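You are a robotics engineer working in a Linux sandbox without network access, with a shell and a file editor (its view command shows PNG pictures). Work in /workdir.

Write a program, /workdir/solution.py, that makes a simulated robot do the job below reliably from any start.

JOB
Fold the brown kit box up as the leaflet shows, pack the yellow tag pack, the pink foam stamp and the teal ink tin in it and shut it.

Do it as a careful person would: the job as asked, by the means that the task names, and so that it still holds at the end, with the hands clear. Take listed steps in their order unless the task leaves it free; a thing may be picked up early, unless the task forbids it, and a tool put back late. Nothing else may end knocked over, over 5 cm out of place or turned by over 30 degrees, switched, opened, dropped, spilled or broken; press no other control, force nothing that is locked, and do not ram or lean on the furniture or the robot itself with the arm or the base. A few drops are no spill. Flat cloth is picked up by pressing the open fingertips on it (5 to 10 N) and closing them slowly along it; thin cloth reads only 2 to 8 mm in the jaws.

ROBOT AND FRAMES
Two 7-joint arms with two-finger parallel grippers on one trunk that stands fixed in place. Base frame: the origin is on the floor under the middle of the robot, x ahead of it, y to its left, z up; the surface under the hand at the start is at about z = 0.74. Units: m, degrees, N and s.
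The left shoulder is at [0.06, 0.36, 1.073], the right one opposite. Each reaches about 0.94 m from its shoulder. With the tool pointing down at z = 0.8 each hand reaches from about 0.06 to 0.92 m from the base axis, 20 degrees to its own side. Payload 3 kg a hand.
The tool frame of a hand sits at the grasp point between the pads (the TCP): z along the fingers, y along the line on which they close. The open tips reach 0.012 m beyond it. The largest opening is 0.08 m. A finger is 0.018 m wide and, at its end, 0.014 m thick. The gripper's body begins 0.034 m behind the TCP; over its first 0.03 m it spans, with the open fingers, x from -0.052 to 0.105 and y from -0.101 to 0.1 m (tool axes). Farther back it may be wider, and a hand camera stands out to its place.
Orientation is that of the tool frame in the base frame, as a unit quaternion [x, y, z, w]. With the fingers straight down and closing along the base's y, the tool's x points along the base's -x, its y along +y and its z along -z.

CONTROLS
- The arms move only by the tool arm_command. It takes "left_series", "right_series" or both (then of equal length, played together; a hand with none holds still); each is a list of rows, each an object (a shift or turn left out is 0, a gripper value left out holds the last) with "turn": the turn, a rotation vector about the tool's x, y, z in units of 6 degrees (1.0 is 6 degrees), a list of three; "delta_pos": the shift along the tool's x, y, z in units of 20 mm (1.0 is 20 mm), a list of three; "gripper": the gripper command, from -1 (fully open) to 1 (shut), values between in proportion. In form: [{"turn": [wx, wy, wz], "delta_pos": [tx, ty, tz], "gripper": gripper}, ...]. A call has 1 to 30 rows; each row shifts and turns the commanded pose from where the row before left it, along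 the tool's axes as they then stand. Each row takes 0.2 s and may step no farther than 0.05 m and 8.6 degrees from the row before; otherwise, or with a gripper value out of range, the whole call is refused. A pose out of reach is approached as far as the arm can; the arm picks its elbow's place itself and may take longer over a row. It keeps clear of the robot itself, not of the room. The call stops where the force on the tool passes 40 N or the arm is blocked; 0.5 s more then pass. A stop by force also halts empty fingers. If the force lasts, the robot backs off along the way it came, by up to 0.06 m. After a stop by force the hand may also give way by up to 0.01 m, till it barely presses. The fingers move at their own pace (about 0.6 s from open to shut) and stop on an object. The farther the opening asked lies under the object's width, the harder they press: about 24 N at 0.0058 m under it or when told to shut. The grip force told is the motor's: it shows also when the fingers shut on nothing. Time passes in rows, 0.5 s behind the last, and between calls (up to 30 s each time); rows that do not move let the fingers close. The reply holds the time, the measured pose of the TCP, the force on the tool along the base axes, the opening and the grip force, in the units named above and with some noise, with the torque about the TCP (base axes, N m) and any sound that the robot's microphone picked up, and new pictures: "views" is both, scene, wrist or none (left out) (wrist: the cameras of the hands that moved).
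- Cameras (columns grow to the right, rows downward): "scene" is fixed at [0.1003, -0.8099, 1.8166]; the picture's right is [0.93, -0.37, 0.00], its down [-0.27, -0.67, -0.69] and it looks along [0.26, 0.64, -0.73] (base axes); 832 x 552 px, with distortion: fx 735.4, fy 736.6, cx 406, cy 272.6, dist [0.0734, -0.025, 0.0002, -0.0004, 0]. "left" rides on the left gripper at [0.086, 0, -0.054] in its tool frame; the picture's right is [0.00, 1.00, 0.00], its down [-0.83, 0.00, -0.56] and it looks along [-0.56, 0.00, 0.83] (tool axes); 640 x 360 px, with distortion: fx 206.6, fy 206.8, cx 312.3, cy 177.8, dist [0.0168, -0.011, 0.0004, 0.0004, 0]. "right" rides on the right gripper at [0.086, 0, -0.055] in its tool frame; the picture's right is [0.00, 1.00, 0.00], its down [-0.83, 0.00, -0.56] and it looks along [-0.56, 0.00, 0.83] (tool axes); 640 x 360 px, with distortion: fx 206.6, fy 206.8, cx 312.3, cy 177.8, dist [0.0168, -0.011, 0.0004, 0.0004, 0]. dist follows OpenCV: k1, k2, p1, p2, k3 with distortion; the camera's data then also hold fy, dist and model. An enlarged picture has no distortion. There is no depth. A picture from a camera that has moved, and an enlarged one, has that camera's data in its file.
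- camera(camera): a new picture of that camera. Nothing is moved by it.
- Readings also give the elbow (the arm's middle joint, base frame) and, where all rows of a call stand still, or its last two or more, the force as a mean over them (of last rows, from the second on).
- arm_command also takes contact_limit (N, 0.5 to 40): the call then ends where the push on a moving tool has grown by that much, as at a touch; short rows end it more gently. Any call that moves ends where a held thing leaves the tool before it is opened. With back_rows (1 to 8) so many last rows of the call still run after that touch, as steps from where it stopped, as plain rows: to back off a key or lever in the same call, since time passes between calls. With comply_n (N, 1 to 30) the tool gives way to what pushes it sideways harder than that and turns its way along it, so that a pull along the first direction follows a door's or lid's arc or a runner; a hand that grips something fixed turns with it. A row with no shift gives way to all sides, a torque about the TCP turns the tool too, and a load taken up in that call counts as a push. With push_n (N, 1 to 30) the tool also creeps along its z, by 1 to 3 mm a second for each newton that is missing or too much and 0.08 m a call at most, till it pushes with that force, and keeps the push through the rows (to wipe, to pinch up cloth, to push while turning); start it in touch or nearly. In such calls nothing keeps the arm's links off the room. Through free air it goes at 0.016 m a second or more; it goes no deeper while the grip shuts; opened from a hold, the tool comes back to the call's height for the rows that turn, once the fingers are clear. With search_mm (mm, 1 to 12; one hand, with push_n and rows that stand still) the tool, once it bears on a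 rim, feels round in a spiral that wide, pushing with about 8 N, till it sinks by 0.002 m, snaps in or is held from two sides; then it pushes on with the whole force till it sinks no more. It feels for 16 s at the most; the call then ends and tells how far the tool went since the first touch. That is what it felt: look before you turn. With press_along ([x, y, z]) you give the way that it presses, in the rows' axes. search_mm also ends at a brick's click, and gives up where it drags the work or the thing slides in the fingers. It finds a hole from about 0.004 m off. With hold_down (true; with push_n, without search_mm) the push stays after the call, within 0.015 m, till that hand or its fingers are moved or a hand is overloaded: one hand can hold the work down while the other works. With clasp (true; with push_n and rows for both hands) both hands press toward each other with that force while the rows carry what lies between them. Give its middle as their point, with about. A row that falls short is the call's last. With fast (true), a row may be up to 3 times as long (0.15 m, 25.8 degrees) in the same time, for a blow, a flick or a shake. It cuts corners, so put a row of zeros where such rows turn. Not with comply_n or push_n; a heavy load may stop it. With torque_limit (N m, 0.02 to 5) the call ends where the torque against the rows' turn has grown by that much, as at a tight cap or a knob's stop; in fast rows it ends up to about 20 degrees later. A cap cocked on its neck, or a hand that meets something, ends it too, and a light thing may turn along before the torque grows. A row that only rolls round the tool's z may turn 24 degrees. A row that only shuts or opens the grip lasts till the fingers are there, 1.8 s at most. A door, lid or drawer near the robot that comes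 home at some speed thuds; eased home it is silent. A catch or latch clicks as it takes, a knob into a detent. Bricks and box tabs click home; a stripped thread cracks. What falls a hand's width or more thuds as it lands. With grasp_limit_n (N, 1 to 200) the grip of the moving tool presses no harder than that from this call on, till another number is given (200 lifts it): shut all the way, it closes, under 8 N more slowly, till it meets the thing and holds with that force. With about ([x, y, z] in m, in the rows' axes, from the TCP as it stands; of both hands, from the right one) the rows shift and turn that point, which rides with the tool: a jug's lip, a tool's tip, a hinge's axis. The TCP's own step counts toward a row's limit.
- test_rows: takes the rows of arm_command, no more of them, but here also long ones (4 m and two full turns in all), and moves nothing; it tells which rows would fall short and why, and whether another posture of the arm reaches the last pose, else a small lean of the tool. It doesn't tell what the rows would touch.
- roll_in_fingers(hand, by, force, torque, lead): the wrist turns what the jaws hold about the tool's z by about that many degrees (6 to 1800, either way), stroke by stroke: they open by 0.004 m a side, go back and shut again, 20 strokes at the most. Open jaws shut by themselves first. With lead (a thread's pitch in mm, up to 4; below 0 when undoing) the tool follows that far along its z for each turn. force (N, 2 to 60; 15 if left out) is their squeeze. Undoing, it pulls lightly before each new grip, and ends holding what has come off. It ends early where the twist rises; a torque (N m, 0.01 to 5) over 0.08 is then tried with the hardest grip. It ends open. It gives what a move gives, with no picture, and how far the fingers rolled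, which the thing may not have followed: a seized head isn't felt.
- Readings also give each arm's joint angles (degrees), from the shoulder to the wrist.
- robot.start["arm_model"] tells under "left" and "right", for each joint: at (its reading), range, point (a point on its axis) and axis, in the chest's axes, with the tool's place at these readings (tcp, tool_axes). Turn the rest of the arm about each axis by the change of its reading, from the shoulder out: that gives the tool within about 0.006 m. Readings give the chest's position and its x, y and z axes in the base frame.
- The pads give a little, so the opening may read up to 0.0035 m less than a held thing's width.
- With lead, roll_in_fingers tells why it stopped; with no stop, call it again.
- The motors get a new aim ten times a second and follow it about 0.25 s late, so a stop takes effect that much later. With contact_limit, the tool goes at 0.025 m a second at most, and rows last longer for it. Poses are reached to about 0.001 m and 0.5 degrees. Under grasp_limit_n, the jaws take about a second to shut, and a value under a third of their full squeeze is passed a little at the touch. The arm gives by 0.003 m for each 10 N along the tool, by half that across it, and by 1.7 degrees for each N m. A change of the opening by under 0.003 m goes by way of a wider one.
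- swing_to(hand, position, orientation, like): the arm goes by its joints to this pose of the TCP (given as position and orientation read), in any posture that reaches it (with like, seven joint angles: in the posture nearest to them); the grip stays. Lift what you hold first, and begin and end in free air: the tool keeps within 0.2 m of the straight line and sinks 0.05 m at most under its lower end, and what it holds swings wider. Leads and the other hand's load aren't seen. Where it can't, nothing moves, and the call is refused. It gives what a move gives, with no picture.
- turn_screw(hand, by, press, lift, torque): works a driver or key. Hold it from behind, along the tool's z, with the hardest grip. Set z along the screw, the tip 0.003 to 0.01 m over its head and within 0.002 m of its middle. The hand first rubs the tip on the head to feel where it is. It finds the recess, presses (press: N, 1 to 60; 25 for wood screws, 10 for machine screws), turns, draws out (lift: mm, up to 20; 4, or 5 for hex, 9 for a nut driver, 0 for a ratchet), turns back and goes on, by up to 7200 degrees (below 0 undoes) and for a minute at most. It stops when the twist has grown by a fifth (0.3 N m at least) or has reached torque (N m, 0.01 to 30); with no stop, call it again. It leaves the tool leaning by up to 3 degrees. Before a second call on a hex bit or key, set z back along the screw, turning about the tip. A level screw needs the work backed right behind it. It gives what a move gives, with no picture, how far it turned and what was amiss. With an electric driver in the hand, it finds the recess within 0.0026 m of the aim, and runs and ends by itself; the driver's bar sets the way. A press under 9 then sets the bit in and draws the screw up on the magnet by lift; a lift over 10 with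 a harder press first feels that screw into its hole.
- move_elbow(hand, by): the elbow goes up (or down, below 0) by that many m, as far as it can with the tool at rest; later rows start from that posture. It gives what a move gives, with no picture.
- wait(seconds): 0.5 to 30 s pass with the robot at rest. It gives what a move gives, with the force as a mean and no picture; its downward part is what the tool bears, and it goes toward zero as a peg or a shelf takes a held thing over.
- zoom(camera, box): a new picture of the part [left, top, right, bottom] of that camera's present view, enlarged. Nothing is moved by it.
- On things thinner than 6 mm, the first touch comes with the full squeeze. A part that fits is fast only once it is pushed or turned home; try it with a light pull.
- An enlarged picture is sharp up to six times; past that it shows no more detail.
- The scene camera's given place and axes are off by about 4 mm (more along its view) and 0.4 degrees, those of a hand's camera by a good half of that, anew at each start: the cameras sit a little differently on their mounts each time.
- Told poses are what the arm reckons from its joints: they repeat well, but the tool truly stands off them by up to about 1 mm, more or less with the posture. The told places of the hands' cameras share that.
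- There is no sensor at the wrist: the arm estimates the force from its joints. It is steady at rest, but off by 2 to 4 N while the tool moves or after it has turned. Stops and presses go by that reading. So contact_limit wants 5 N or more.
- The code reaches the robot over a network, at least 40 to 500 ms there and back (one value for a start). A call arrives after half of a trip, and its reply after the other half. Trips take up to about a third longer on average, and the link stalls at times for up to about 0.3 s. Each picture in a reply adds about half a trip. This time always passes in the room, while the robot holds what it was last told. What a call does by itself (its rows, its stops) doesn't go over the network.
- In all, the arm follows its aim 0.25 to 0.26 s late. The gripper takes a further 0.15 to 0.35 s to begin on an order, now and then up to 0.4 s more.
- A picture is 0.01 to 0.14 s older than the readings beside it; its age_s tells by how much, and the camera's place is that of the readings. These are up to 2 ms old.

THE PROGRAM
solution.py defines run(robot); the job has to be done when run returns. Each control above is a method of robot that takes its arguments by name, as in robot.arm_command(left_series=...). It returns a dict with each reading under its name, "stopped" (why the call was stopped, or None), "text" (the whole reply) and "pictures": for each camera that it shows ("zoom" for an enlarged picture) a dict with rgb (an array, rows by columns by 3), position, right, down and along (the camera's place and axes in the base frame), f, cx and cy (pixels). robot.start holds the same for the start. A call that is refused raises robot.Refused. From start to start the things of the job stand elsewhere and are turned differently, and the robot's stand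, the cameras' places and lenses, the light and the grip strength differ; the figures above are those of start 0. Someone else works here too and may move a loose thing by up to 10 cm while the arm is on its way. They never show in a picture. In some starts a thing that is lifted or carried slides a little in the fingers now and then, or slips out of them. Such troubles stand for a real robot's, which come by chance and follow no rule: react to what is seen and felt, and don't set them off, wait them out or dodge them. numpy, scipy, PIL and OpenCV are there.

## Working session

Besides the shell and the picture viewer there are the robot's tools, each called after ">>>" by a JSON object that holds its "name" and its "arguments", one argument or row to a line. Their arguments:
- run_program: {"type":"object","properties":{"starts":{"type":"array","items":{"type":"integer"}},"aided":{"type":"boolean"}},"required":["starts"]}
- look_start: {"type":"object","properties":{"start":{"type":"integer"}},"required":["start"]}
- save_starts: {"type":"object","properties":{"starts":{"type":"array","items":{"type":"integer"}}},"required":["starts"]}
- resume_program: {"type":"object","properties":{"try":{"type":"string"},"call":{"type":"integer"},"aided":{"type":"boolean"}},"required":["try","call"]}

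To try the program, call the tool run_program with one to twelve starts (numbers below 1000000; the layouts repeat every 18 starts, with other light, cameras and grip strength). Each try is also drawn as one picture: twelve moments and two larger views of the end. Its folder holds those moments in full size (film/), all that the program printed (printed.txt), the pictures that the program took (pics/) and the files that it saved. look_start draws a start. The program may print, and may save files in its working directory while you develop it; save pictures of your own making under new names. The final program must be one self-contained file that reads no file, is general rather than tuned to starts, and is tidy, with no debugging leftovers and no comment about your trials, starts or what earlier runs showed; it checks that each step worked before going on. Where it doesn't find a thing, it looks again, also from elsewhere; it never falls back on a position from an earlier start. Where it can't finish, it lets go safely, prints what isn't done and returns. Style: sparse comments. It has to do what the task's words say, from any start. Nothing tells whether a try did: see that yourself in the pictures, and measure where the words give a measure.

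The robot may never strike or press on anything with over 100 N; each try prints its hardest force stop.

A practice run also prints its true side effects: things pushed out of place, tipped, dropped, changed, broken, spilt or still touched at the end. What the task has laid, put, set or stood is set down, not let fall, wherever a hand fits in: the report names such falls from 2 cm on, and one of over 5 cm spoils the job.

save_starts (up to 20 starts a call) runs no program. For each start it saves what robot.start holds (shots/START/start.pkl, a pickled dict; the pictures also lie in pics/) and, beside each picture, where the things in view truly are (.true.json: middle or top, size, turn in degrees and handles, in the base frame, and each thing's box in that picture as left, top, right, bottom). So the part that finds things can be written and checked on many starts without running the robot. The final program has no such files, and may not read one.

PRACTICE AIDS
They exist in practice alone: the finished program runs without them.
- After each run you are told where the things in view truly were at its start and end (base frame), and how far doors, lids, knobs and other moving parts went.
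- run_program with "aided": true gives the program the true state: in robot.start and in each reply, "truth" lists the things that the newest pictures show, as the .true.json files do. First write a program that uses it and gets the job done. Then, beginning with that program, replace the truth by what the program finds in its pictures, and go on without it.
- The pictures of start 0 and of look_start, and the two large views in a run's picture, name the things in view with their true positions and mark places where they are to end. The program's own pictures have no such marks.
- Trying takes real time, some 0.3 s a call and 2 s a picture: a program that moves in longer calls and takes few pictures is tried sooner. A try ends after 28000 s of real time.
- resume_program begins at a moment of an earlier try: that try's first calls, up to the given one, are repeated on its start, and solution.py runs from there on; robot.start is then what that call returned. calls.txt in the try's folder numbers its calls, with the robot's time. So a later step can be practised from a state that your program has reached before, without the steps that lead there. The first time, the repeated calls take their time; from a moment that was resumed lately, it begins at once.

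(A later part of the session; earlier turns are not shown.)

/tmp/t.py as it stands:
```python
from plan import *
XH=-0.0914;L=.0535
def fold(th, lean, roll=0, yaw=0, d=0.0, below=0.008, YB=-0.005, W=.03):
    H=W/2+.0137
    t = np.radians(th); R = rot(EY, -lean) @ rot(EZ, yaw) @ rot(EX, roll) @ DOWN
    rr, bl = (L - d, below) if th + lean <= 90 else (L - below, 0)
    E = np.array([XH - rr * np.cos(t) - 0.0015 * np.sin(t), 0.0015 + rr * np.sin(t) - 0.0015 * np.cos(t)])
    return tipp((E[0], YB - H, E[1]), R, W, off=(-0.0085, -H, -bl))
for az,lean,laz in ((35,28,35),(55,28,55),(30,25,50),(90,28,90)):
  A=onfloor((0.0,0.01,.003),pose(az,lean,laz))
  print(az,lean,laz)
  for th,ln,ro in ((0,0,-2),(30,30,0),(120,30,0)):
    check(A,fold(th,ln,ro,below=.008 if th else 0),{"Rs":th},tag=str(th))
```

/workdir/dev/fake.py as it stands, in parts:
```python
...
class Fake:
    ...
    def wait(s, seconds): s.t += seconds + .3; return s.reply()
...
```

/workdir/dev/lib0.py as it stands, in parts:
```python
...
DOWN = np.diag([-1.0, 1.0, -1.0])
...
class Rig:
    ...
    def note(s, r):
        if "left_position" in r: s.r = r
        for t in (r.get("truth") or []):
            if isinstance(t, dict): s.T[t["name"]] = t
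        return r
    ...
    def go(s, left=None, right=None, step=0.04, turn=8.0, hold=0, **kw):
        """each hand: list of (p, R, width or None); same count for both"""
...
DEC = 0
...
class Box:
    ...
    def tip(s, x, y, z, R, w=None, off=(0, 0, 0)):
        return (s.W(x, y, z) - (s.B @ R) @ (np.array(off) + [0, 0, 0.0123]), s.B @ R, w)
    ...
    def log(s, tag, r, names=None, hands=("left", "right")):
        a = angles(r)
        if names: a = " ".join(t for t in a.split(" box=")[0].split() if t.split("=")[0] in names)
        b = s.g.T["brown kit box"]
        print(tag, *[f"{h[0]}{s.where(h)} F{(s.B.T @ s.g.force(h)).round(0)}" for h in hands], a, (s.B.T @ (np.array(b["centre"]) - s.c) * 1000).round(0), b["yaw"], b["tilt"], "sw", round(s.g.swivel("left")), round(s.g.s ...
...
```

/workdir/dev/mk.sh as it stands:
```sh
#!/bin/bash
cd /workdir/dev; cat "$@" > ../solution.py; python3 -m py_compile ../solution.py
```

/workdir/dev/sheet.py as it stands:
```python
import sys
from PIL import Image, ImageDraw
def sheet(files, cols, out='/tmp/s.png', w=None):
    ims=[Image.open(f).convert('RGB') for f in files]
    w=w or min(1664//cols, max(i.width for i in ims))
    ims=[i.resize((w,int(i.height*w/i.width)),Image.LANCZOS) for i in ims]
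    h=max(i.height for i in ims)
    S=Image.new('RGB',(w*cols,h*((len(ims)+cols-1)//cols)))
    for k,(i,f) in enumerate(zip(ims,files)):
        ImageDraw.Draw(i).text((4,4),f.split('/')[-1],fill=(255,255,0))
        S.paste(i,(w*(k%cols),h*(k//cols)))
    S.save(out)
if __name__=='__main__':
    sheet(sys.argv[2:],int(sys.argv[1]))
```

```bash
cd /workdir/dev; python sheet.py 2 ../runs/032_start3/pics/071_scene.png ../runs/032_start3/pics/071_left.png; cat fake.py | head -120; ls ../shots | head -30
```

```text
"""kinematic stand-in for the robot: python3 fake.py [layouts]"""
import sys, pickle, json, glob, io, contextlib, importlib.util
from arm import *
from lib0 import rot, EZ
def truth(n):
    T = {}
    for f in glob.glob(f'/workdir/shots/{n}/pics/*.true.json'):
        d = json.load(open(f))
        for t in (d if isinstance(d, list) else d.get('things', d.get('truth'))): T[t['name']] = t
    return T
def swivel(q):
    F = fk(q); w = F[4][0] - SH; w /= np.linalg.norm(w); n = np.cross([0, 0, 1], w); n /= np.linalg.norm(n); e = F[3][0] - SH
    return np.degrees(np.arctan2(-(e @ n), e @ np.cross(w, n)))
def set_swivel(q, a):
    p, R = fk(q)[7]; q = np.array(q, float)
    for _ in range(200):
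        d = a - swivel(q)
        if abs(d) < 0.5: break
        nv = np.linalg.svd(jac(fk(q)))[2][-1]; nv = nv / np.abs(nv).max()
        s = (swivel(q + 0.1 * nv) - swivel(q)) / 0.1
        q2 = q + nv * np.clip(d / s, -2, 2)
        if (q2 > HI).any() or (q2 < LO).any(): break
        q, _ = follow("right", q2, p, R)
    return q
class Fake:
    fake = True
    class Refused(Exception): pass
    def __init__(s, n, gaps=True):
        s.start = pickle.load(open(f'/workdir/shots/{n}/start.pkl', 'rb')); T = truth(n); s.start['truth'] = list(T.values()); s.T = T
        b = T['brown kit box']; s.B = rot(EZ, b['yaw'] - 180); s.c = np.array([*b['centre'][:2], .746])
        s.q = {h: np.array(s.start[h + '_joint angles'], float) for h in ('left', 'right')}
        s.P = {h: (np.array(s.start[h + '_position']), Rot.from_quat(s.start[h + '_orientation']).as_matrix()) for h in s.q}
        s.w = {h: .08 for h in s.q}; s.t = 0; s.tag = 'start'; s.stats = {}; s.gaps = gaps
        s.leaf = {"leaf": np.array([[.165 + d + .51 * z, y, z] for z in (0, .265) for y in (-.23, .19) for d in (0, .004)])}
    def reply(s):
        r = {'stopped': None, 'text': '', 'time': s.t, 'pictures': {}, 'truth': []}
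        for h in s.q:
            e = fk(s.q[h])[3][0]
            r.update({h + '_position': s.P[h][0].tolist(), h + '_orientation': Rot.from_matrix(s.P[h][1]).as_quat().tolist(), h + '_force': [0, 0, 0], h + '_wrist_torque': [0, 0, 0],
                      h + '_width': s.w[h], h + '_finger_force': 0, h + '_joint angles': s.q[h].tolist(), h + '_elbow': (M @ e if h == 'left' else e).tolist()})
        return r
    def low(s, k, v, extra=''):
        d = s.stats.setdefault(s.tag, {})
        if k not in d or v < d[k][0]: d[k] = (v, extra)
    def check(s, full):
        for h, q in s.q.items():
            m = np.minimum(q - LO, HI - q); s.low('J' + h[0], m.min(), f'q{m.argmin() + 1}'); s.low('sw' + h[0], -swivel(q)); s.low('si' + h[0], swivel(q)); s.low('q4' + h[0], q[3])
        if not (full and s.gaps): return
        A = {h: {k: (V - s.c) @ s.B for k, V in parts(h, s.q[h], s.w[h]).items()} for h in s.q}
        s.low('wall', 600 - max(V[:, 1].max() for V in A['left'].values()) * 1000)
        arms = lambda d: {k: v for k, v in d.items() if k[0] == 'l'}; hand = lambda d: {k: v for k, v in d.items() if k[0] != 'l'}
        g = min(nearest(arms(A['left']), A['right'])[0], nearest(hand(A['left']), arms(A['right']))[0]); s.low('arm', g[0], g[1] + '-' + g[2])
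        g = nearest(hand(A['left']), hand(A['right']), .04)[0]; s.low('hand', g[0], g[1] + '-' + g[2])
        for h in A:
            g = nearest(A[h], s.leaf, .04)[0]; s.low('leaf', g[0], h[0] + g[1])
            k, v = min(((k, V[:, 2].min()) for k, V in A[h].items() if k[0] not in 'fg'), key=lambda e: e[1]); s.low('z' + h[0], v * 1000, k)
    def arm_command(s, left_series=None, right_series=None, **kw):
        S = {h: v for h, v in (('left', left_series), ('right', right_series)) if v}
        n = len(next(iter(S.values()))); assert n <= 30
        for i in range(n):
            for h, rows in S.items():
                row = rows[i]; p, R = s.P[h]; d = np.array(row.get('delta_pos', [0, 0, 0])) * .02; t = np.array(row.get('turn', [0, 0, 0])) * 6
                k = 3 if kw.get('fast') else 1
                assert np.linalg.norm(d) <= .05 * k and (np.linalg.norm(t) <= 8.6 * k or (np.abs(t[:2]).max() < 1e-9 and abs(t[2]) <= 24))
                s.P[h] = (p + R @ d, R @ Rot.from_rotvec(np.radians(t)).as_matrix())
                if 'gripper' in row: s.w[h] = (1 - row['gripper']) * .04
                s.q[h], e = follow(h, s.q[h], *s.P[h]); s.low('err' + h[0], -e * 1000)
            s.t += .2; s.check(i % 4 == 1 or i == n - 1)
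        s.t += .75
        return s.reply()
    def wait(s, seconds): s.t += seconds + .3; return s.reply()
    def move_elbow(s, hand, by):
        s.q[hand] = set_swivel(s.q[hand], 0); s.t += 2; s.check(True); return s.reply()
    def swing_to(s, hand, position, orientation, like=None):
        s.P[hand] = (np.array(position), Rot.from_quat(orientation).as_matrix())
        s.q[hand], e = ik(hand, *s.P[hand], q0=np.array(like, float) if like is not None else None, swivel=0); s.low('err' + hand[0], -e * 1000); s.t += 3; s.check(True); return s.reply()
    def camera(s, camera): return s.reply()
def one(n):
    spec = importlib.util.spec_from_file_location('sol', '/workdir/solution.py'); m = importlib.util.module_from_spec(spec); spec.loader.exec_module(m)
    f = Fake(n)
    with contextlib.redirect_stdout(io.StringIO()): getattr(m, 'dry', m.run)(f)
    return f.stats, f.t, f.q
if __name__ == '__main__':
    from multiprocessing import Pool
    L = [int(a) for a in sys.argv[1:]] or [2, 4, 7, 8, 11, 14, 16]
    with Pool(2) as p: res = p.map(one, L)
    for tag in res[0][0]:
        o = f'{tag:8s}'
        for k in ('errl', 'errr', 'Jl', 'Jr', 'q4l', 'q4r', 'swl', 'sil', 'swr', 'sir', 'wall', 'arm', 'hand', 'leaf', 'zl', 'zr'):
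            c = [(r[0][tag][k][0], n, r[0][tag][k][1]) for r, n in zip(res, L) if k in r[0].get(tag, {})]
            if not c: continue
            v, n, e = min(c)
            if k[:3] == 'err' and v > -1 or k[0] == 'J' and v > 12 or k[:2] == 'q4' and v > 45 or k in ('hand', 'leaf') and v >= 30 or k == 'arm' and v >= 50 or k[0] == 'z' and v > 30 or k[:2] == 'si' and v > -10 or k == 'wall' and v > 90: continue
            o += f' {k}={-v if k[:2] in ("sw", "er") else v:.0f}{e and ":" + e}@{n}'
        print(o)
    print('time', round(res[0][1]), *([r[2] for r in res] if len(L) == 1 else []))
0
1
10
11
12
13
14
15
16
17
2
3
4
5
6
7
8
9
```

View /tmp/s.png

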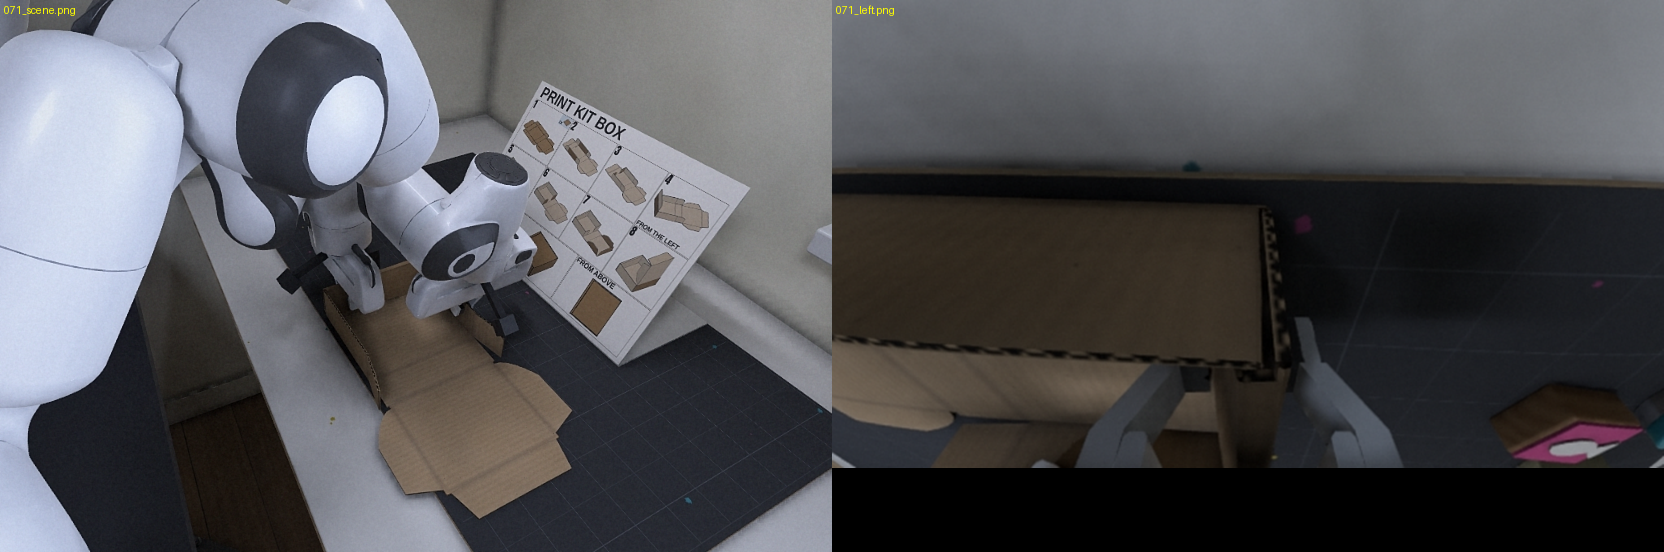

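```bash
cd /workdir/dev; cat > m.py <<'E'
def run(robot):
    global DEC
    g = Rig(robot); b = Box(g); N = ["Rs", "Lfe", "Rfe", "Fw", "Wt", "Iw"]; L = ("left",)
    p, R = g.cmd["right"]; g.cmd["right"] = (p - [0, 0, .003], R)
    p, R = g.cmd["left"]
    def sq(tag, r): b.log(tag + " w=%.4f f=%.0f" % (r["left_width"], r["left_finger_force"]), r, N, L); "click" in r["text"] and print("CLICK")
    for dz in (0.004, 0.008):
        r = g.go(left=(p - [0, 0, dz], R), step=0.002, hold=2); sq("down", r)
    p, R = g.cmd["left"]
    r = g.go(left=(p, R, 0.0), hold=6, views="wrist"); sq("squeeze", r)
    for i in range(4):
        r = g.note(g.robot.wait(seconds=3)); sq("wait", r)
    for dy in (-0.003, 0.0, 0.003, 0):
        r = g.go(left=(p + b.B @ [0, dy, 0], R), step=0.002, hold=6); sq("dy %g" % dy, r)
    r = g.go(left=(p, R, 0.044), hold=6, views="both"); sq("open", r)
E
./mk.sh lib0.py st.py m.py
```

```text
(no output)
```

>>> {"name": "resume_program", "arguments": {
  "try": "032_start3",
  "call": 54,
  "aided": true
}}

```text
start 3: the program ran to its end; ended at 155 s after 12 calls; force stops 0; side effects: kit box left side is still touched; picture: runs/033_start3/film.png
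truly, at the start (base frame, m): brown kit box middle [0.609, -0.034, 0.747], turned -177.0 degrees; yellow tag pack middle [0.66, 0.283, 0.755], turned 99.0 degrees; brown kit box inside top [0.609, -0.035, 0.749], turned -177.0 degrees; pink foam stamp middle [0.553, 0.217, 0.756], turned -99.0 degrees; teal ink tin middle [0.542, 0.294, 0.756], turned -83.0 degrees; brown kit box right side middle [0.491, -0.039, 0.747], turned to 0.0 degrees (shut 90.0, open 0.0); brown kit box right front ear middle [0.486, 0.068, 0.747], turned to -0.0 degrees (shut 90.0, open 0.0); brown kit box right back ear middle [0.496, -0.147, 0.747], turned to 0.0 degrees (shut 90.0, open 0.0); brown kit box inner wall middle [0.601, 0.134, 0.747], turned to -0.0 degrees (shut 90.0, open 0.0); brown kit box wall top middle [0.602, 0.104, 0.747], turned to -0.0 degrees (shut 90.0, open 0.0); brown kit box front wall middle [0.604, 0.074, 0.747], turned to -0.0 degrees (shut 90.0, open 0.0); brown kit box back wall middle [0.614, -0.142, 0.747], turned to -0.0 degrees (shut 90.0, open 0.0); brown kit box right lid wing middle [0.512, -0.253, 0.747], turned to 0.0 degrees (shut 90.0, open 0.0); brown kit box left front ear middle [0.722, 0.079, 0.747], turned to -0.0 degrees (shut 90.0, open 0.0); brown kit box lid middle [0.619, -0.245, 0.747], turned to 0.0 degrees (shut 90.0, open 0.0); black work board middle [0.7, -0.051, 0.743], turned -87.0 degrees
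truly, at the end (base frame, m): brown kit box middle [0.53, -0.037, 0.747], turned -177.0 degrees; yellow tag pack middle [0.66, 0.283, 0.755], turned 99.0 degrees; brown kit box inside top [0.53, -0.038, 0.749], turned -177.0 degrees; pink foam stamp middle [0.553, 0.217, 0.756], turned -99.0 degrees; teal ink tin middle [0.542, 0.294, 0.756], turned -83.0 degrees; brown kit box right front ear middle [0.463, 0.038, 0.775], turned to 89.6 degrees (shut 90.0, open 0.0); brown kit box left side middle [0.621, -0.032, 0.774], turned to 90.6 degrees (shut 90.0, open 0.0); brown kit box front wall middle [0.526, 0.045, 0.774], turned to 89.6 degrees (shut 90.0, open 0.0); brown kit box inner wall middle [0.526, 0.038, 0.776], turned to 101.9 degrees (shut 90.0, open 0.0); brown kit box wall top middle [0.526, 0.042, 0.801], turned to 77.1 degrees (shut 90.0, open 0.0); brown kit box left back ear middle [0.632, -0.139, 0.774], turned to -11.6 degrees (shut 90.0, open 0.0); brown kit box right side middle [0.438, -0.041, 0.774], turned to 88.6 degrees (shut 90.0, open 0.0); black work board middle [0.7, -0.051, 0.743], turned -87.0 degrees; brown kit box left front ear middle [0.588, 0.045, 0.774], turned to 89.6 degrees (shut 90.0, open 0.0); brown kit box back wall middle [0.535, -0.145, 0.747], turned to 0.1 degrees (shut 90.0, open 0.0); brown kit box left lid wing middle [0.648, -0.246, 0.748], turned to 0.1 degrees (shut 90.0, open 0.0)
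truly, parts that move: brown kit box right side turns from 90 (shut) to 0 (open) degrees: 0 at the start, -4.1 to 146.3 on the way, 88.6 at the end; brown kit box right front ear turns from 90 (shut) to 0 (open) degrees: -0 at the start, -27.9 to 148 on the way, 89.6 at the end; brown kit box right back ear turns from 90 (shut) to 0 (open) degrees: 0 at the start, -27.9 to 1.4 on the way, -11.6 at the end; brown kit box inner wall turns from 90 (shut) to 0 (open) degrees: -0 at the start, -0 to 108.4 on the way, 101.9 at the end; brown kit box wall top turns from 90 (shut) to 0 (open) degrees: -0 at the start, -0 to 98.3 on the way, 77.1 at the end; brown kit box front wall turns from 90 (shut) to 0 (open) degrees: -0 at the start, -0 to 90.9 on the way, 89.6 at the end; brown kit box back wall turns from 90 (shut) to 0 (open) degrees: -0 at the start, -0.1 to 1.6 on the way, 0.1 at the end; brown kit box right lid wing turns from 90 (shut) to 0 (open) degrees: 0 at the start, 0 to 0 on the way, 0 at the end
down w=0.0440 f=1 l[-50.   73.1  15.1] F[ 1. -2.  4.] Rs=91 Lfe=90 Rfe=90 Fw=90 Wt=98 Iw=50 [0. 0. 1.] -177.0 0 sw -1 4
down w=0.0440 f=1 l[-50.3  72.8  11.4] F[-0. -2.  3.] Rs=90 Lfe=90 Rfe=90 Fw=90 Wt=98 Iw=53 [0. 0. 1.] -177.0 0 sw -1 4
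squeeze w=0.0168 f=35 l[-50.1  74.9  12.1] F[-3.  3.  5.] Rs=88 Lfe=90 Rfe=90 Fw=89 Wt=78 Iw=91 [ 1. -0.  1.] -178.0 0 sw 0 4
wait w=0.0090 f=35 l[-50.4  76.4  11.5] F[-3.  3.  6.] Rs=88 Lfe=90 Rfe=90 Fw=90 Wt=72 Iw=108 [ 1. -2.  1.] -177.0 0 sw -1 4
wait w=0.0090 f=34 l[-50.5  76.2  11.5] F[-3.  3.  5.] Rs=88 Lfe=90 Rfe=90 Fw=90 Wt=72 Iw=108 [ 1. -2.  1.] -177.0 0 sw -1 4
wait w=0.0090 f=36 l[-50.5  76.1  11.4] F[-2.  2.  6.] Rs=88 Lfe=90 Rfe=90 Fw=90 Wt=73 Iw=107 [ 1. -2.  1.] -177.0 0 sw -1 4
wait w=0.0090 f=35 l[-50.4  76.   11.3] F[-2.  2.  4.] Rs=88 Lfe=90 Rfe=90 Fw=90 Wt=74 Iw=107 [ 1. -2.  1.] -177.0 0 sw -1 4
dy -0.003 w=0.0090 f=35 l[-50.5  75.   11.5] F[-1.  8.  8.] Rs=88 Lfe=90 Rfe=90 Fw=90 Wt=74 Iw=106 [ 2. -3.  1.] -177.0 0 sw -1 4
dy 0 w=0.0090 f=35 l[-50.5  75.   11.5] F[-3.  1.  7.] Rs=88 Lfe=90 Rfe=90 Fw=90 Wt=74 Iw=106 [ 2. -3.  1.] -177.0 0 sw -1 4
dy 0.003 w=0.0090 f=35 l[-50.4  76.4  11.3] F[ 1. -3.  5.] Rs=88 Lfe=90 Rfe=90 Fw=90 Wt=74 Iw=106 [ 1. -2.  1.] -177.0 0 sw -1 4
dy 0 w=0.0090 f=35 l[-50.4  76.3  11.3] F[-1.  2.  6.] Rs=89 Lfe=90 Rfe=90 Fw=90 Wt=75 Iw=106 [ 1. -2.  1.] -177.0 0 sw -1 4
open w=0.0442 f=0 l[-50.5  76.5  11.3] F[ 0. -1. -0.] Rs=89 Lfe=90 Rfe=90 Fw=90 Wt=77 Iw=102 [ 1. -2.  1.] -177.0 0 sw -1 4
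```

```bash
cd /workdir/dev; cat ../runs/033_start3/calls.txt | tail -14; cat > m.py <<'E'
def run(robot):
    global DEC
    g = Rig(robot); b = Box(g); N = ["Rs", "Lfe", "Rfe", "Fw", "Wt", "Iw"]; L = ("left",)
    p, R = g.cmd["right"]; g.cmd["right"] = (p - [0, 0, .003], R)
    p, R = g.cmd["left"]
    def sq(tag, r): b.log(tag + " w=%.4f f=%.0f" % (r["left_width"], r["left_finger_force"]), r, N, L); "lick" in r["text"] and print("CLICK"); print([k for k in r if not k.startswith(("left", "right"))] if tag == "x" else "", r.get("sound"))
    r = g.note(g.robot.wait(seconds=3)); sq("x", r)
    for dz in (0.002, 0.004, 0.006, 0.008):
        r = g.go(left=(p - [0, 0, dz], R), step=0.002, hold=4); sq("down", r)
    r = g.go(left=b.tip(-0.05, 0.078, 0.07, DOWN, 0.044), views="both"); sq("up", r)
    r = g.go(left=b.tip(-0.05, 0.076, 0.065, DOWN, 0.0), hold=4); sq("up", r)
    for z in (0.058, 0.055, 0.052, 0.049, 0.046):
        r = g.go(left=b.tip(-0.05, 0.076, z, DOWN, 0.0), step=0.002, hold=4); sq("press", r)
    r = g.go(left=b.tip(-0.05, 0.03, 0.12, DOWN, 0.0), hold=4, views="both"); sq("up", r)
E
./mk.sh lib0.py st.py m.py
```

```text
53 122.4 s arm_command
54 123.6 s arm_command
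55 124.9 s arm_command
56 126.3 s arm_command
57 128.7 s arm_command
58 132.2 s wait
59 135.8 s wait
60 139.3 s wait
61 142.9 s wait
62 145.1 s arm_command
63 147.2 s arm_command
64 149.4 s arm_command
65 151.5 s arm_command
66 154.7 s arm_command
```

>>> {"name": "resume_program", "arguments": {
  "try": "033_start3",
  "call": 66,
  "aided": true
}}

```text
start 3: the program crashed; ended at 177 s after 13 calls; force stops 0; side effects: kit box left side is still touched; picture: runs/034_start3/film.png
truly, at the start (base frame, m): brown kit box middle [0.609, -0.034, 0.747], turned -177.0 degrees; yellow tag pack middle [0.66, 0.283, 0.755], turned 99.0 degrees; brown kit box inside top [0.609, -0.035, 0.749], turned -177.0 degrees; pink foam stamp middle [0.553, 0.217, 0.756], turned -99.0 degrees; teal ink tin middle [0.542, 0.294, 0.756], turned -83.0 degrees; brown kit box right side middle [0.491, -0.039, 0.747], turned to 0.0 degrees (shut 90.0, open 0.0); brown kit box right front ear middle [0.486, 0.068, 0.747], turned to -0.0 degrees (shut 90.0, open 0.0); brown kit box right back ear middle [0.496, -0.147, 0.747], turned to 0.0 degrees (shut 90.0, open 0.0); brown kit box inner wall middle [0.601, 0.134, 0.747], turned to -0.0 degrees (shut 90.0, open 0.0); brown kit box wall top middle [0.602, 0.104, 0.747], turned to -0.0 degrees (shut 90.0, open 0.0); brown kit box front wall middle [0.604, 0.074, 0.747], turned to -0.0 degrees (shut 90.0, open 0.0); brown kit box back wall middle [0.614, -0.142, 0.747], turned to -0.0 degrees (shut 90.0, open 0.0); brown kit box right lid wing middle [0.512, -0.253, 0.747], turned to 0.0 degrees (shut 90.0, open 0.0); brown kit box left front ear middle [0.722, 0.079, 0.747], turned to -0.0 degrees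 (shut 90.0, open 0.0); brown kit box lid middle [0.619, -0.245, 0.747], turned to 0.0 degrees (shut 90.0, open 0.0); black work board middle [0.7, -0.051, 0.743], turned -87.0 degrees
truly, at the end (base frame, m): brown kit box middle [0.53, -0.037, 0.747], turned -177.0 degrees; yellow tag pack middle [0.66, 0.283, 0.755], turned 99.0 degrees; brown kit box inside top [0.53, -0.038, 0.749], turned -177.0 degrees; pink foam stamp middle [0.553, 0.217, 0.756], turned -99.0 degrees; teal ink tin middle [0.542, 0.294, 0.756], turned -83.0 degrees; brown kit box left side middle [0.621, -0.032, 0.774], turned to 90.6 degrees (shut 90.0, open 0.0); brown kit box right front ear middle [0.463, 0.038, 0.774], turned to 89.6 degrees (shut 90.0, open 0.0); brown kit box wall top middle [0.526, 0.042, 0.801], turned to 90.0 degrees (shut 90.0, open 0.0); brown kit box left back ear middle [0.632, -0.138, 0.774], turned to -11.6 degrees (shut 90.0, open 0.0); brown kit box inner wall middle [0.526, 0.038, 0.774], turned to 89.2 degrees (shut 90.0, open 0.0); brown kit box front wall middle [0.525, 0.045, 0.774], turned to 89.5 degrees (shut 90.0, open 0.0); brown kit box right side middle [0.438, -0.042, 0.774], turned to 89.3 degrees (shut 90.0, open 0.0); black work board middle [0.7, -0.051, 0.743], turned -87.0 degrees; brown kit box back wall middle [0.535, -0.145, 0.747], turned to 0.1 degrees (shut 90.0, open 0.0); brown kit box left front ear middle [0.587, 0.045, 0.774], turned to 89.6 degrees (shut 90.0, open 0.0); brown kit box left lid wing middle [0.648, -0.245, 0.748], turned to 0.1 degrees (shut 90.0, open 0.0)
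truly, parts that move: brown kit box right side turns from 90 (shut) to 0 (open) degrees: 0 at the start, 0 to 90.6 on the way, 89.3 at the end; brown kit box right front ear turns from 90 (shut) to 0 (open) degrees: -0 at the start, -0 to 90.8 on the way, 89.6 at the end; brown kit box right back ear turns from 90 (shut) to 0 (open) degrees: 0 at the start, 0 to 0 on the way, 0 at the end; brown kit box inner wall turns from 90 (shut) to 0 (open) degrees: -0 at the start, -0 to 108.4 on the way, 89.2 at the end; brown kit box wall top turns from 90 (shut) to 0 (open) degrees: -0 at the start, -0 to 98 on the way, 90 at the end; brown kit box front wall turns from 90 (shut) to 0 (open) degrees: -0 at the start, -0 to 90.5 on the way, 89.5 at the end; brown kit box back wall turns from 90 (shut) to 0 (open) degrees: -0 at the start, -0 to 0.1 on the way, 0.1 at the end; brown kit box right lid wing turns from 90 (shut) to 0 (open) degrees: 0 at the start, 0 to 0 on the way, 0 at the end
x w=0.0442 f=0 l[-51.5  78.6  11.4] F[ 0. -1. -0.] Rs=89 Lfe=90 Rfe=90 Fw=90 Wt=78 Iw=101 [0. 0. 1.] -177.0 0 sw -1 4
['stopped', 'text', 'time', 'chest position', 'chest axes', 'truth', 'pictures'] None
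TEXT ['heard: click, click']
down w=0.0442 f=0 l[-50.4  76.3  10.5] F[0. 1. 4.] Rs=89 Lfe=90 Rfe=91 Fw=90 Wt=81 Iw=98 [0. 0. 1.] -177.0 0 sw -1 4
CLICK
 None
down w=0.0442 f=0 l[-50.3  76.   10.4] F[-0.  1.  7.] Rs=89 Lfe=90 Rfe=91 Fw=90 Wt=81 Iw=98 [0. 0. 1.] -177.0 0 sw -1 4
 None
down w=0.0442 f=0 l[-50.3  75.8  10.2] F[-1.  2. 11.] Rs=89 Lfe=90 Rfe=91 Fw=90 Wt=82 Iw=97 [0. 0. 1.] -177.0 0 sw -1 4
 None
down w=0.0442 f=0 l[-50.3  75.5   9.9] F[-3.  4. 16.] Rs=89 Lfe=90 Rfe=91 Fw=90 Wt=86 Iw=93 [0. 0. 1.] -177.0 0 sw -1 4
 None
up w=0.0442 f=0 l[-50.   77.1  68.4] F[ 0. -1. -0.] Rs=89 Lfe=90 Rfe=90 Fw=90 Wt=86 Iw=93 [0. 0. 1.] -177.0 0 sw -1 4
 None
up w=0.0000 f=26 l[-49.7  74.9  64.1] F[ 1. -1. -0.] Rs=89 Lfe=90 Rfe=90 Fw=90 Wt=86 Iw=93 [0. 0. 1.] -177.0 0 sw -1 4
 None
press w=0.0000 f=26 l[-49.9  74.8  57.1] F[ 1. -0. -0.] Rs=89 Lfe=90 Rfe=90 Fw=90 Wt=86 Iw=93 [-1.  0.  1.] -177.0 0 sw -1 4
 None
press w=0.0000 f=26 l[-49.9  74.5  56.3] F[-1.  1.  6.] Rs=89 Lfe=90 Rfe=90 Fw=90 Wt=86 Iw=93 [-1.  0.  1.] -177.0 0 sw -1 4
 None
press w=0.0000 f=27 l[-49.9  73.7  56.2] F[-2.  1. 11.] Rs=89 Lfe=90 Rfe=90 Fw=90 Wt=86 Iw=93 [0. 0. 1.] -177.0 0 sw -1 4
 None
press w=0.0000 f=26 l[-49.9  73.6  56. ] F[-6.  3. 18.] Rs=89 Lfe=90 Rfe=90 Fw=90 Wt=87 Iw=92 [0. 0. 1.] -177.0 0 sw -1 4
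 None
press w=0.0000 f=26 l[-49.6  73.6  55.7] F[-8.  3. 25.] Rs=89 Lfe=90 Rfe=90 Fw=90 Wt=90 Iw=89 [0. 0. 1.] -177.0 0 sw -1 4
 None
TEXT  the arm would meet the other arm; short by 0.012 m and 0.0 degrees)']
Traceback (most recent call last):
  File "solution.py", line 274, in run
    r = g.go(left=b.tip(-0.05, 0.03, 0.12, DOWN, 0.0), hold=4, views="both"); sq("up", r)
  File "solution.py", line 58, in go
    if "short" in r["text"] and not r["stopped"]: raise RuntimeError("short")
                                                  ^^^^^^^^^^^^^^^^^^^^^^^^^^^
RuntimeError: short
```

```bash
cd /workdir/dev; cat plan.py | head -70; cat arm.py | sed -n 1,200p | grep -n "def parts" -A32; cat t2.py
```

```text
"""offline checks in the box frame (z=0 board top)"""
import sys; sys.path.insert(0, '/workdir/dev')
from arm import *
from lib0 import rot, frame, unit, EX, EY, EZ, DOWN
def pose(az, lean=0, laz=None):
    laz = az if laz is None else laz
    R = frame(-EZ, [np.cos(np.radians(az)), np.sin(np.radians(az)), 0])
    return rot([-np.sin(np.radians(laz)), np.cos(np.radians(laz)), 0], lean) @ R
def tipp(p, R, w=0.0, off=(0, 0, 0)): return (np.array(p, float) - R @ (np.array(off) + [0, 0, T0]), R, w)
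def onfloor(p, R, w=0.0):
    """middle of the tips over p, lowest corner at p[2]"""
    low = abs(R[2, 0]) * .0087 + abs(R[2, 1]) * (w / 2 + .0137)
    return tipp([p[0], p[1], p[2] + low], R, w)
ZM = 0.0015
def mirx(P): return [(-x, y) for x, y in P]
def rect(x0, x1, y0, y1): return [(x0, y0), (x1, y0), (x1, y1), (x0, y1)]
EAR = [(.095, .079), (.143, .079), (.143, .119), (.133, .139), (.095, .139)]
WING = [(.088, -.142), (.108, -.152), (.124, -.17), (.1327, -.192), (.1327, -.266), (.088, -.283)]
PANELS = {  # parent, point on hinge, axis, outline
    "base": (None, None, None, rect(-.0914, .0914, -.0815, .0818)),
    "Ls": ("base", (.0914, 0), -EY, rect(.0914, .145, -.079, .079)), "Rs": ("base", (-.0914, 0), EY, rect(-.145, -.0914, -.079, .079)),
    "Lfe": ("Ls", (0, .078), EX, EAR), "Rfe": ("Rs", (0, .078), EX, mirx(EAR)),
    "Lbe": ("Ls", (0, -.078), -EX, [(x, -y) for x, y in EAR]), "Rbe": ("Rs", (0, -.078), -EX, [(-x, -y) for x, y in EAR]),
    "Fw": ("base", (0, .0818), EX, rect(-.0935, .0935, .0818, .1348)), "Wt": ("Fw", (0, .1348), EX, rect(-.089, .089, .1348, .1414)),
    "Iw": ("Wt", (0, .1414), EX, rect(-.089, .089, .1414, .1935)),
    "Bw": ("base", (0, -.0815), -EX, rect(-.0917, .0917, -.1346, -.0815)), "Lid": ("Bw", (0, -.1346), -EX, rect(-.088, .088, -.2875, -.1346)),
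    "Lw": ("Lid", (.0874, 0), -EY, WING), "Rw": ("Lid", (-.0874, 0), EY, mirx(WING)),
    "Fl": ("Lid", (0, -.2875), -EX, [(-.088, -.2875), (.088, -.2875), (.07, -.335), (-.07, -.335)])}
def place(name, ang):
    par, h, ax, _ = PANELS[name]
    if par is None: return np.eye(3), np.zeros(3)
    R0, t0 = place(par, ang); R = rot(ax, ang.get(name, 0)); h = np.array([h[0], h[1], ZM])
    return R0 @ R, R0 @ (h - R @ h) + t0
def blank(ang):
    out = {}
    for k, (_, _, _, P) in PANELS.items():
        R, t = place(k, ang); out[k] = np.array([[x, y, z] for x, y in P for z in (0, .003)]) @ R.T + t
    return out
LAY = [(0.525, -.04, -3), (.665, .022, -3), (.574, .065, 2), (.598, -.098, 5), (.654, -.009, 10), (.548, .038, -6), (.727, 0, -5), (.689, .049, 3), (.581, -.086, 6)]
def check(L, R, ang={}, shift=(0, 0), lays=LAY, skip=(), verbose=True, tag=""):
    """L, R: (tcp, R, w) in the box frame"""
    H = {h: {k: V @ P[1].T + P[0] for k, V in hand_parts(P[2]).items()} for h, P in (("left", L), ("right", R)) if P is not None}
    o = tag
    if len(H) == 2: o += f" hh{nearest(H['left'], H['right'])[0]}"
    B = {k: v for k, v in blank(ang).items() if k not in skip and v[:, 2].max() > .004}
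    leaf = {"leaf": np.array([[.165 - shift[0] + d + .51 * z, y - shift[1], z] for z in (0, .265) for y in (-.23, .19) for d in (0, .004)])}
    worst = (99, "", ""); wl = {h: (99,) for h in H}; qs = {h: [] for h in H}; err = 0
    for x, y, yaw in lays:
        Bm = rot(EZ, yaw); c = np.array([x, y, .746]) + Bm @ [shift[0], shift[1], 0]; A = {}
        for h, P in (("left", L), ("right", R)):
            if P is None: continue
            q, e = ik(h, c + Bm @ P[0], Bm @ P[1]); err = max(err, e); qs[h].append(q)
            A[h] = {k: (V - c) @ Bm for k, V in parts(h, q, P[2]).items()}
            wl[h] = min(wl[h], nearest(A[h], leaf)[0])
        if len(A) == 2:
            arms = lambda d: {k: v for k, v in d.items() if k[0] == "l"}
            worst = min(worst, nearest(arms(A["left"]), A["right"])[0], nearest(A["left"], arms(A["right"]))[0])
    if len(H) == 2: o += f" arm{worst}"
    for h in H:
        big = {k: v for k, v in H[h].items() if k[0] != "f"}
        Q = np.array(qs[h]); m = np.minimum(Q - LO, HI - Q).min(0)
        o += f" | {h[0]} floor {min(v[:, 2].min() for v in big.values()) * 1000:.0f} box{nearest(big, B, .03)[0]} leaf{wl[h][:2]} J{m.argmin() + 1}:{m.min():.0f}"
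    if err > 1e-3: o += f" IK {err:.3f}"
    if verbose: print(o.replace("'", "").replace(", , ", ""))
    return o
75:def parts(h, q, w=0.0):
76-    F = fk(q); out = {}
77-    for i, d in LINKS.items():
78-        for k, V in d.items(): out[k] = V @ F[i][1].T + F[i][0]
79-    for k, V in hand_parts(w).items(): out[k] = V @ F[7][1].T + F[7][0]
80-    return {k: V @ M for k, V in out.items()} if h == "left" else out
81-def gap(A, B):
82-    """distance of two convex point sets (0 if they overlap), Gilbert's method"""
83-    v = A.mean(0) - B.mean(0); best = -1
84-    for _ in range(150):
85-        n = np.linalg.norm(v)
86-        if n < 3e-4: return 0.0
87-        s = A[np.argmin(A @ v)] - B[np.argmax(B @ v)]
88-        best = max(best, s @ v / n)
89-        if n - best < 4e-4: break
90-        d = s - v; v = v + d * np.clip(-(v @ d) / (d @ d), 0, 1)
91-    return max(best, 0.0)
92-def nearest(PA, PB, lim=0.06, k=1):
93-    res = []
94-    for a, A in PA.items():
95-        la, ha = A.min(0), A.max(0)
96-        for b, B in PB.items():
97-            if np.linalg.norm(np.maximum(0, np.maximum(la - B.max(0), B.min(0) - ha))) > lim: continue
98-            res.append((round(gap(A, B) * 1000), a, b))
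99-    return sorted(res)[:k] or [(round(lim * 1000), "", "")]
100-if __name__ == "__main__":
101-    import json
102-    d = json.load(open("/workdir/runs/020_start3/cal.json"))
103-    e = d[0]; F = fk(e["right_joint angles"]); print(F[7][0], e["right_position"], F[3][0], e["right_elbow"], F[7][1].round(2), Rot.from_quat(e["right_orientation"]).as_matrix().round(2))
104-    F = fk(e["left_joint angles"]); print(mir(*F[7]), e["left_position"], Rot.from_quat(e["left_orientation"]).as_matrix().round(2))
105-    for e in d:
106-        if e["tag"] in ("limit", "free"):
107-            print(e["tag"], nearest(parts("left", e["left_joint angles"]), parts("right", e["right_joint angles"]), k=2), round(np.linalg.norm(e["left_force"])), round(np.linalg.norm(e["right_force"])), len(e["text"]))
from t import *
from multiprocessing import Pool
def job(a):
    kind, YA, YB, ll, lr, rl, rr, swl, swr = a
    if kind == 'near1': f = lambda b: [(b.tip(.02, YB, .003, nat("left", ll, rl), 0), pad(b, "right", -1, .0914, .0535, YA, t, r, lr)) for t, r in ((20, 20), (138, rr))]
    if kind == 'near2': f = lambda b: [(finger(b, "left", -1, 0.025, YB, -0.007, ll, rl, outer=True), pad(b, "right", -1, .0914, .0535, YA, t, r, lr)) for t, r in ((20, 20), (138, rr))]
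    if kind == 'far2': f = lambda b: [(pad(b, "left", 1, .0914, .0535, YB, t, r, ll), finger(b, "right", 1, -0.025, YA, -0.007, lr, rl, outer=True)) for t, r in ((20, 20), (138, rr))]
    if kind == 'far1': f = lambda b: [(pad(b, "left", 1, .0914, .0535, YB, t, r, ll), finger(b, "right", 1, -0.044, YA, -0.007, lr, 2)) for t, r in ((20, 20), (138, rr))]
    return a, ev(f, swl, swr)
A = [(k, YA, YB, ll, lr, rl, 20, swl, 0) for k, rl in (('near1', 18), ('near2', -12), ('far2', 12), ('far1', 0)) for YA, YB in ((-.04, .04), (-.055, .05)) for ll, lr in ((5, 0), (12, 5)) for swl in (0, 15)]
with Pool(2) as p:
    for a, r in p.imap(job, A): print(*a, r)
```

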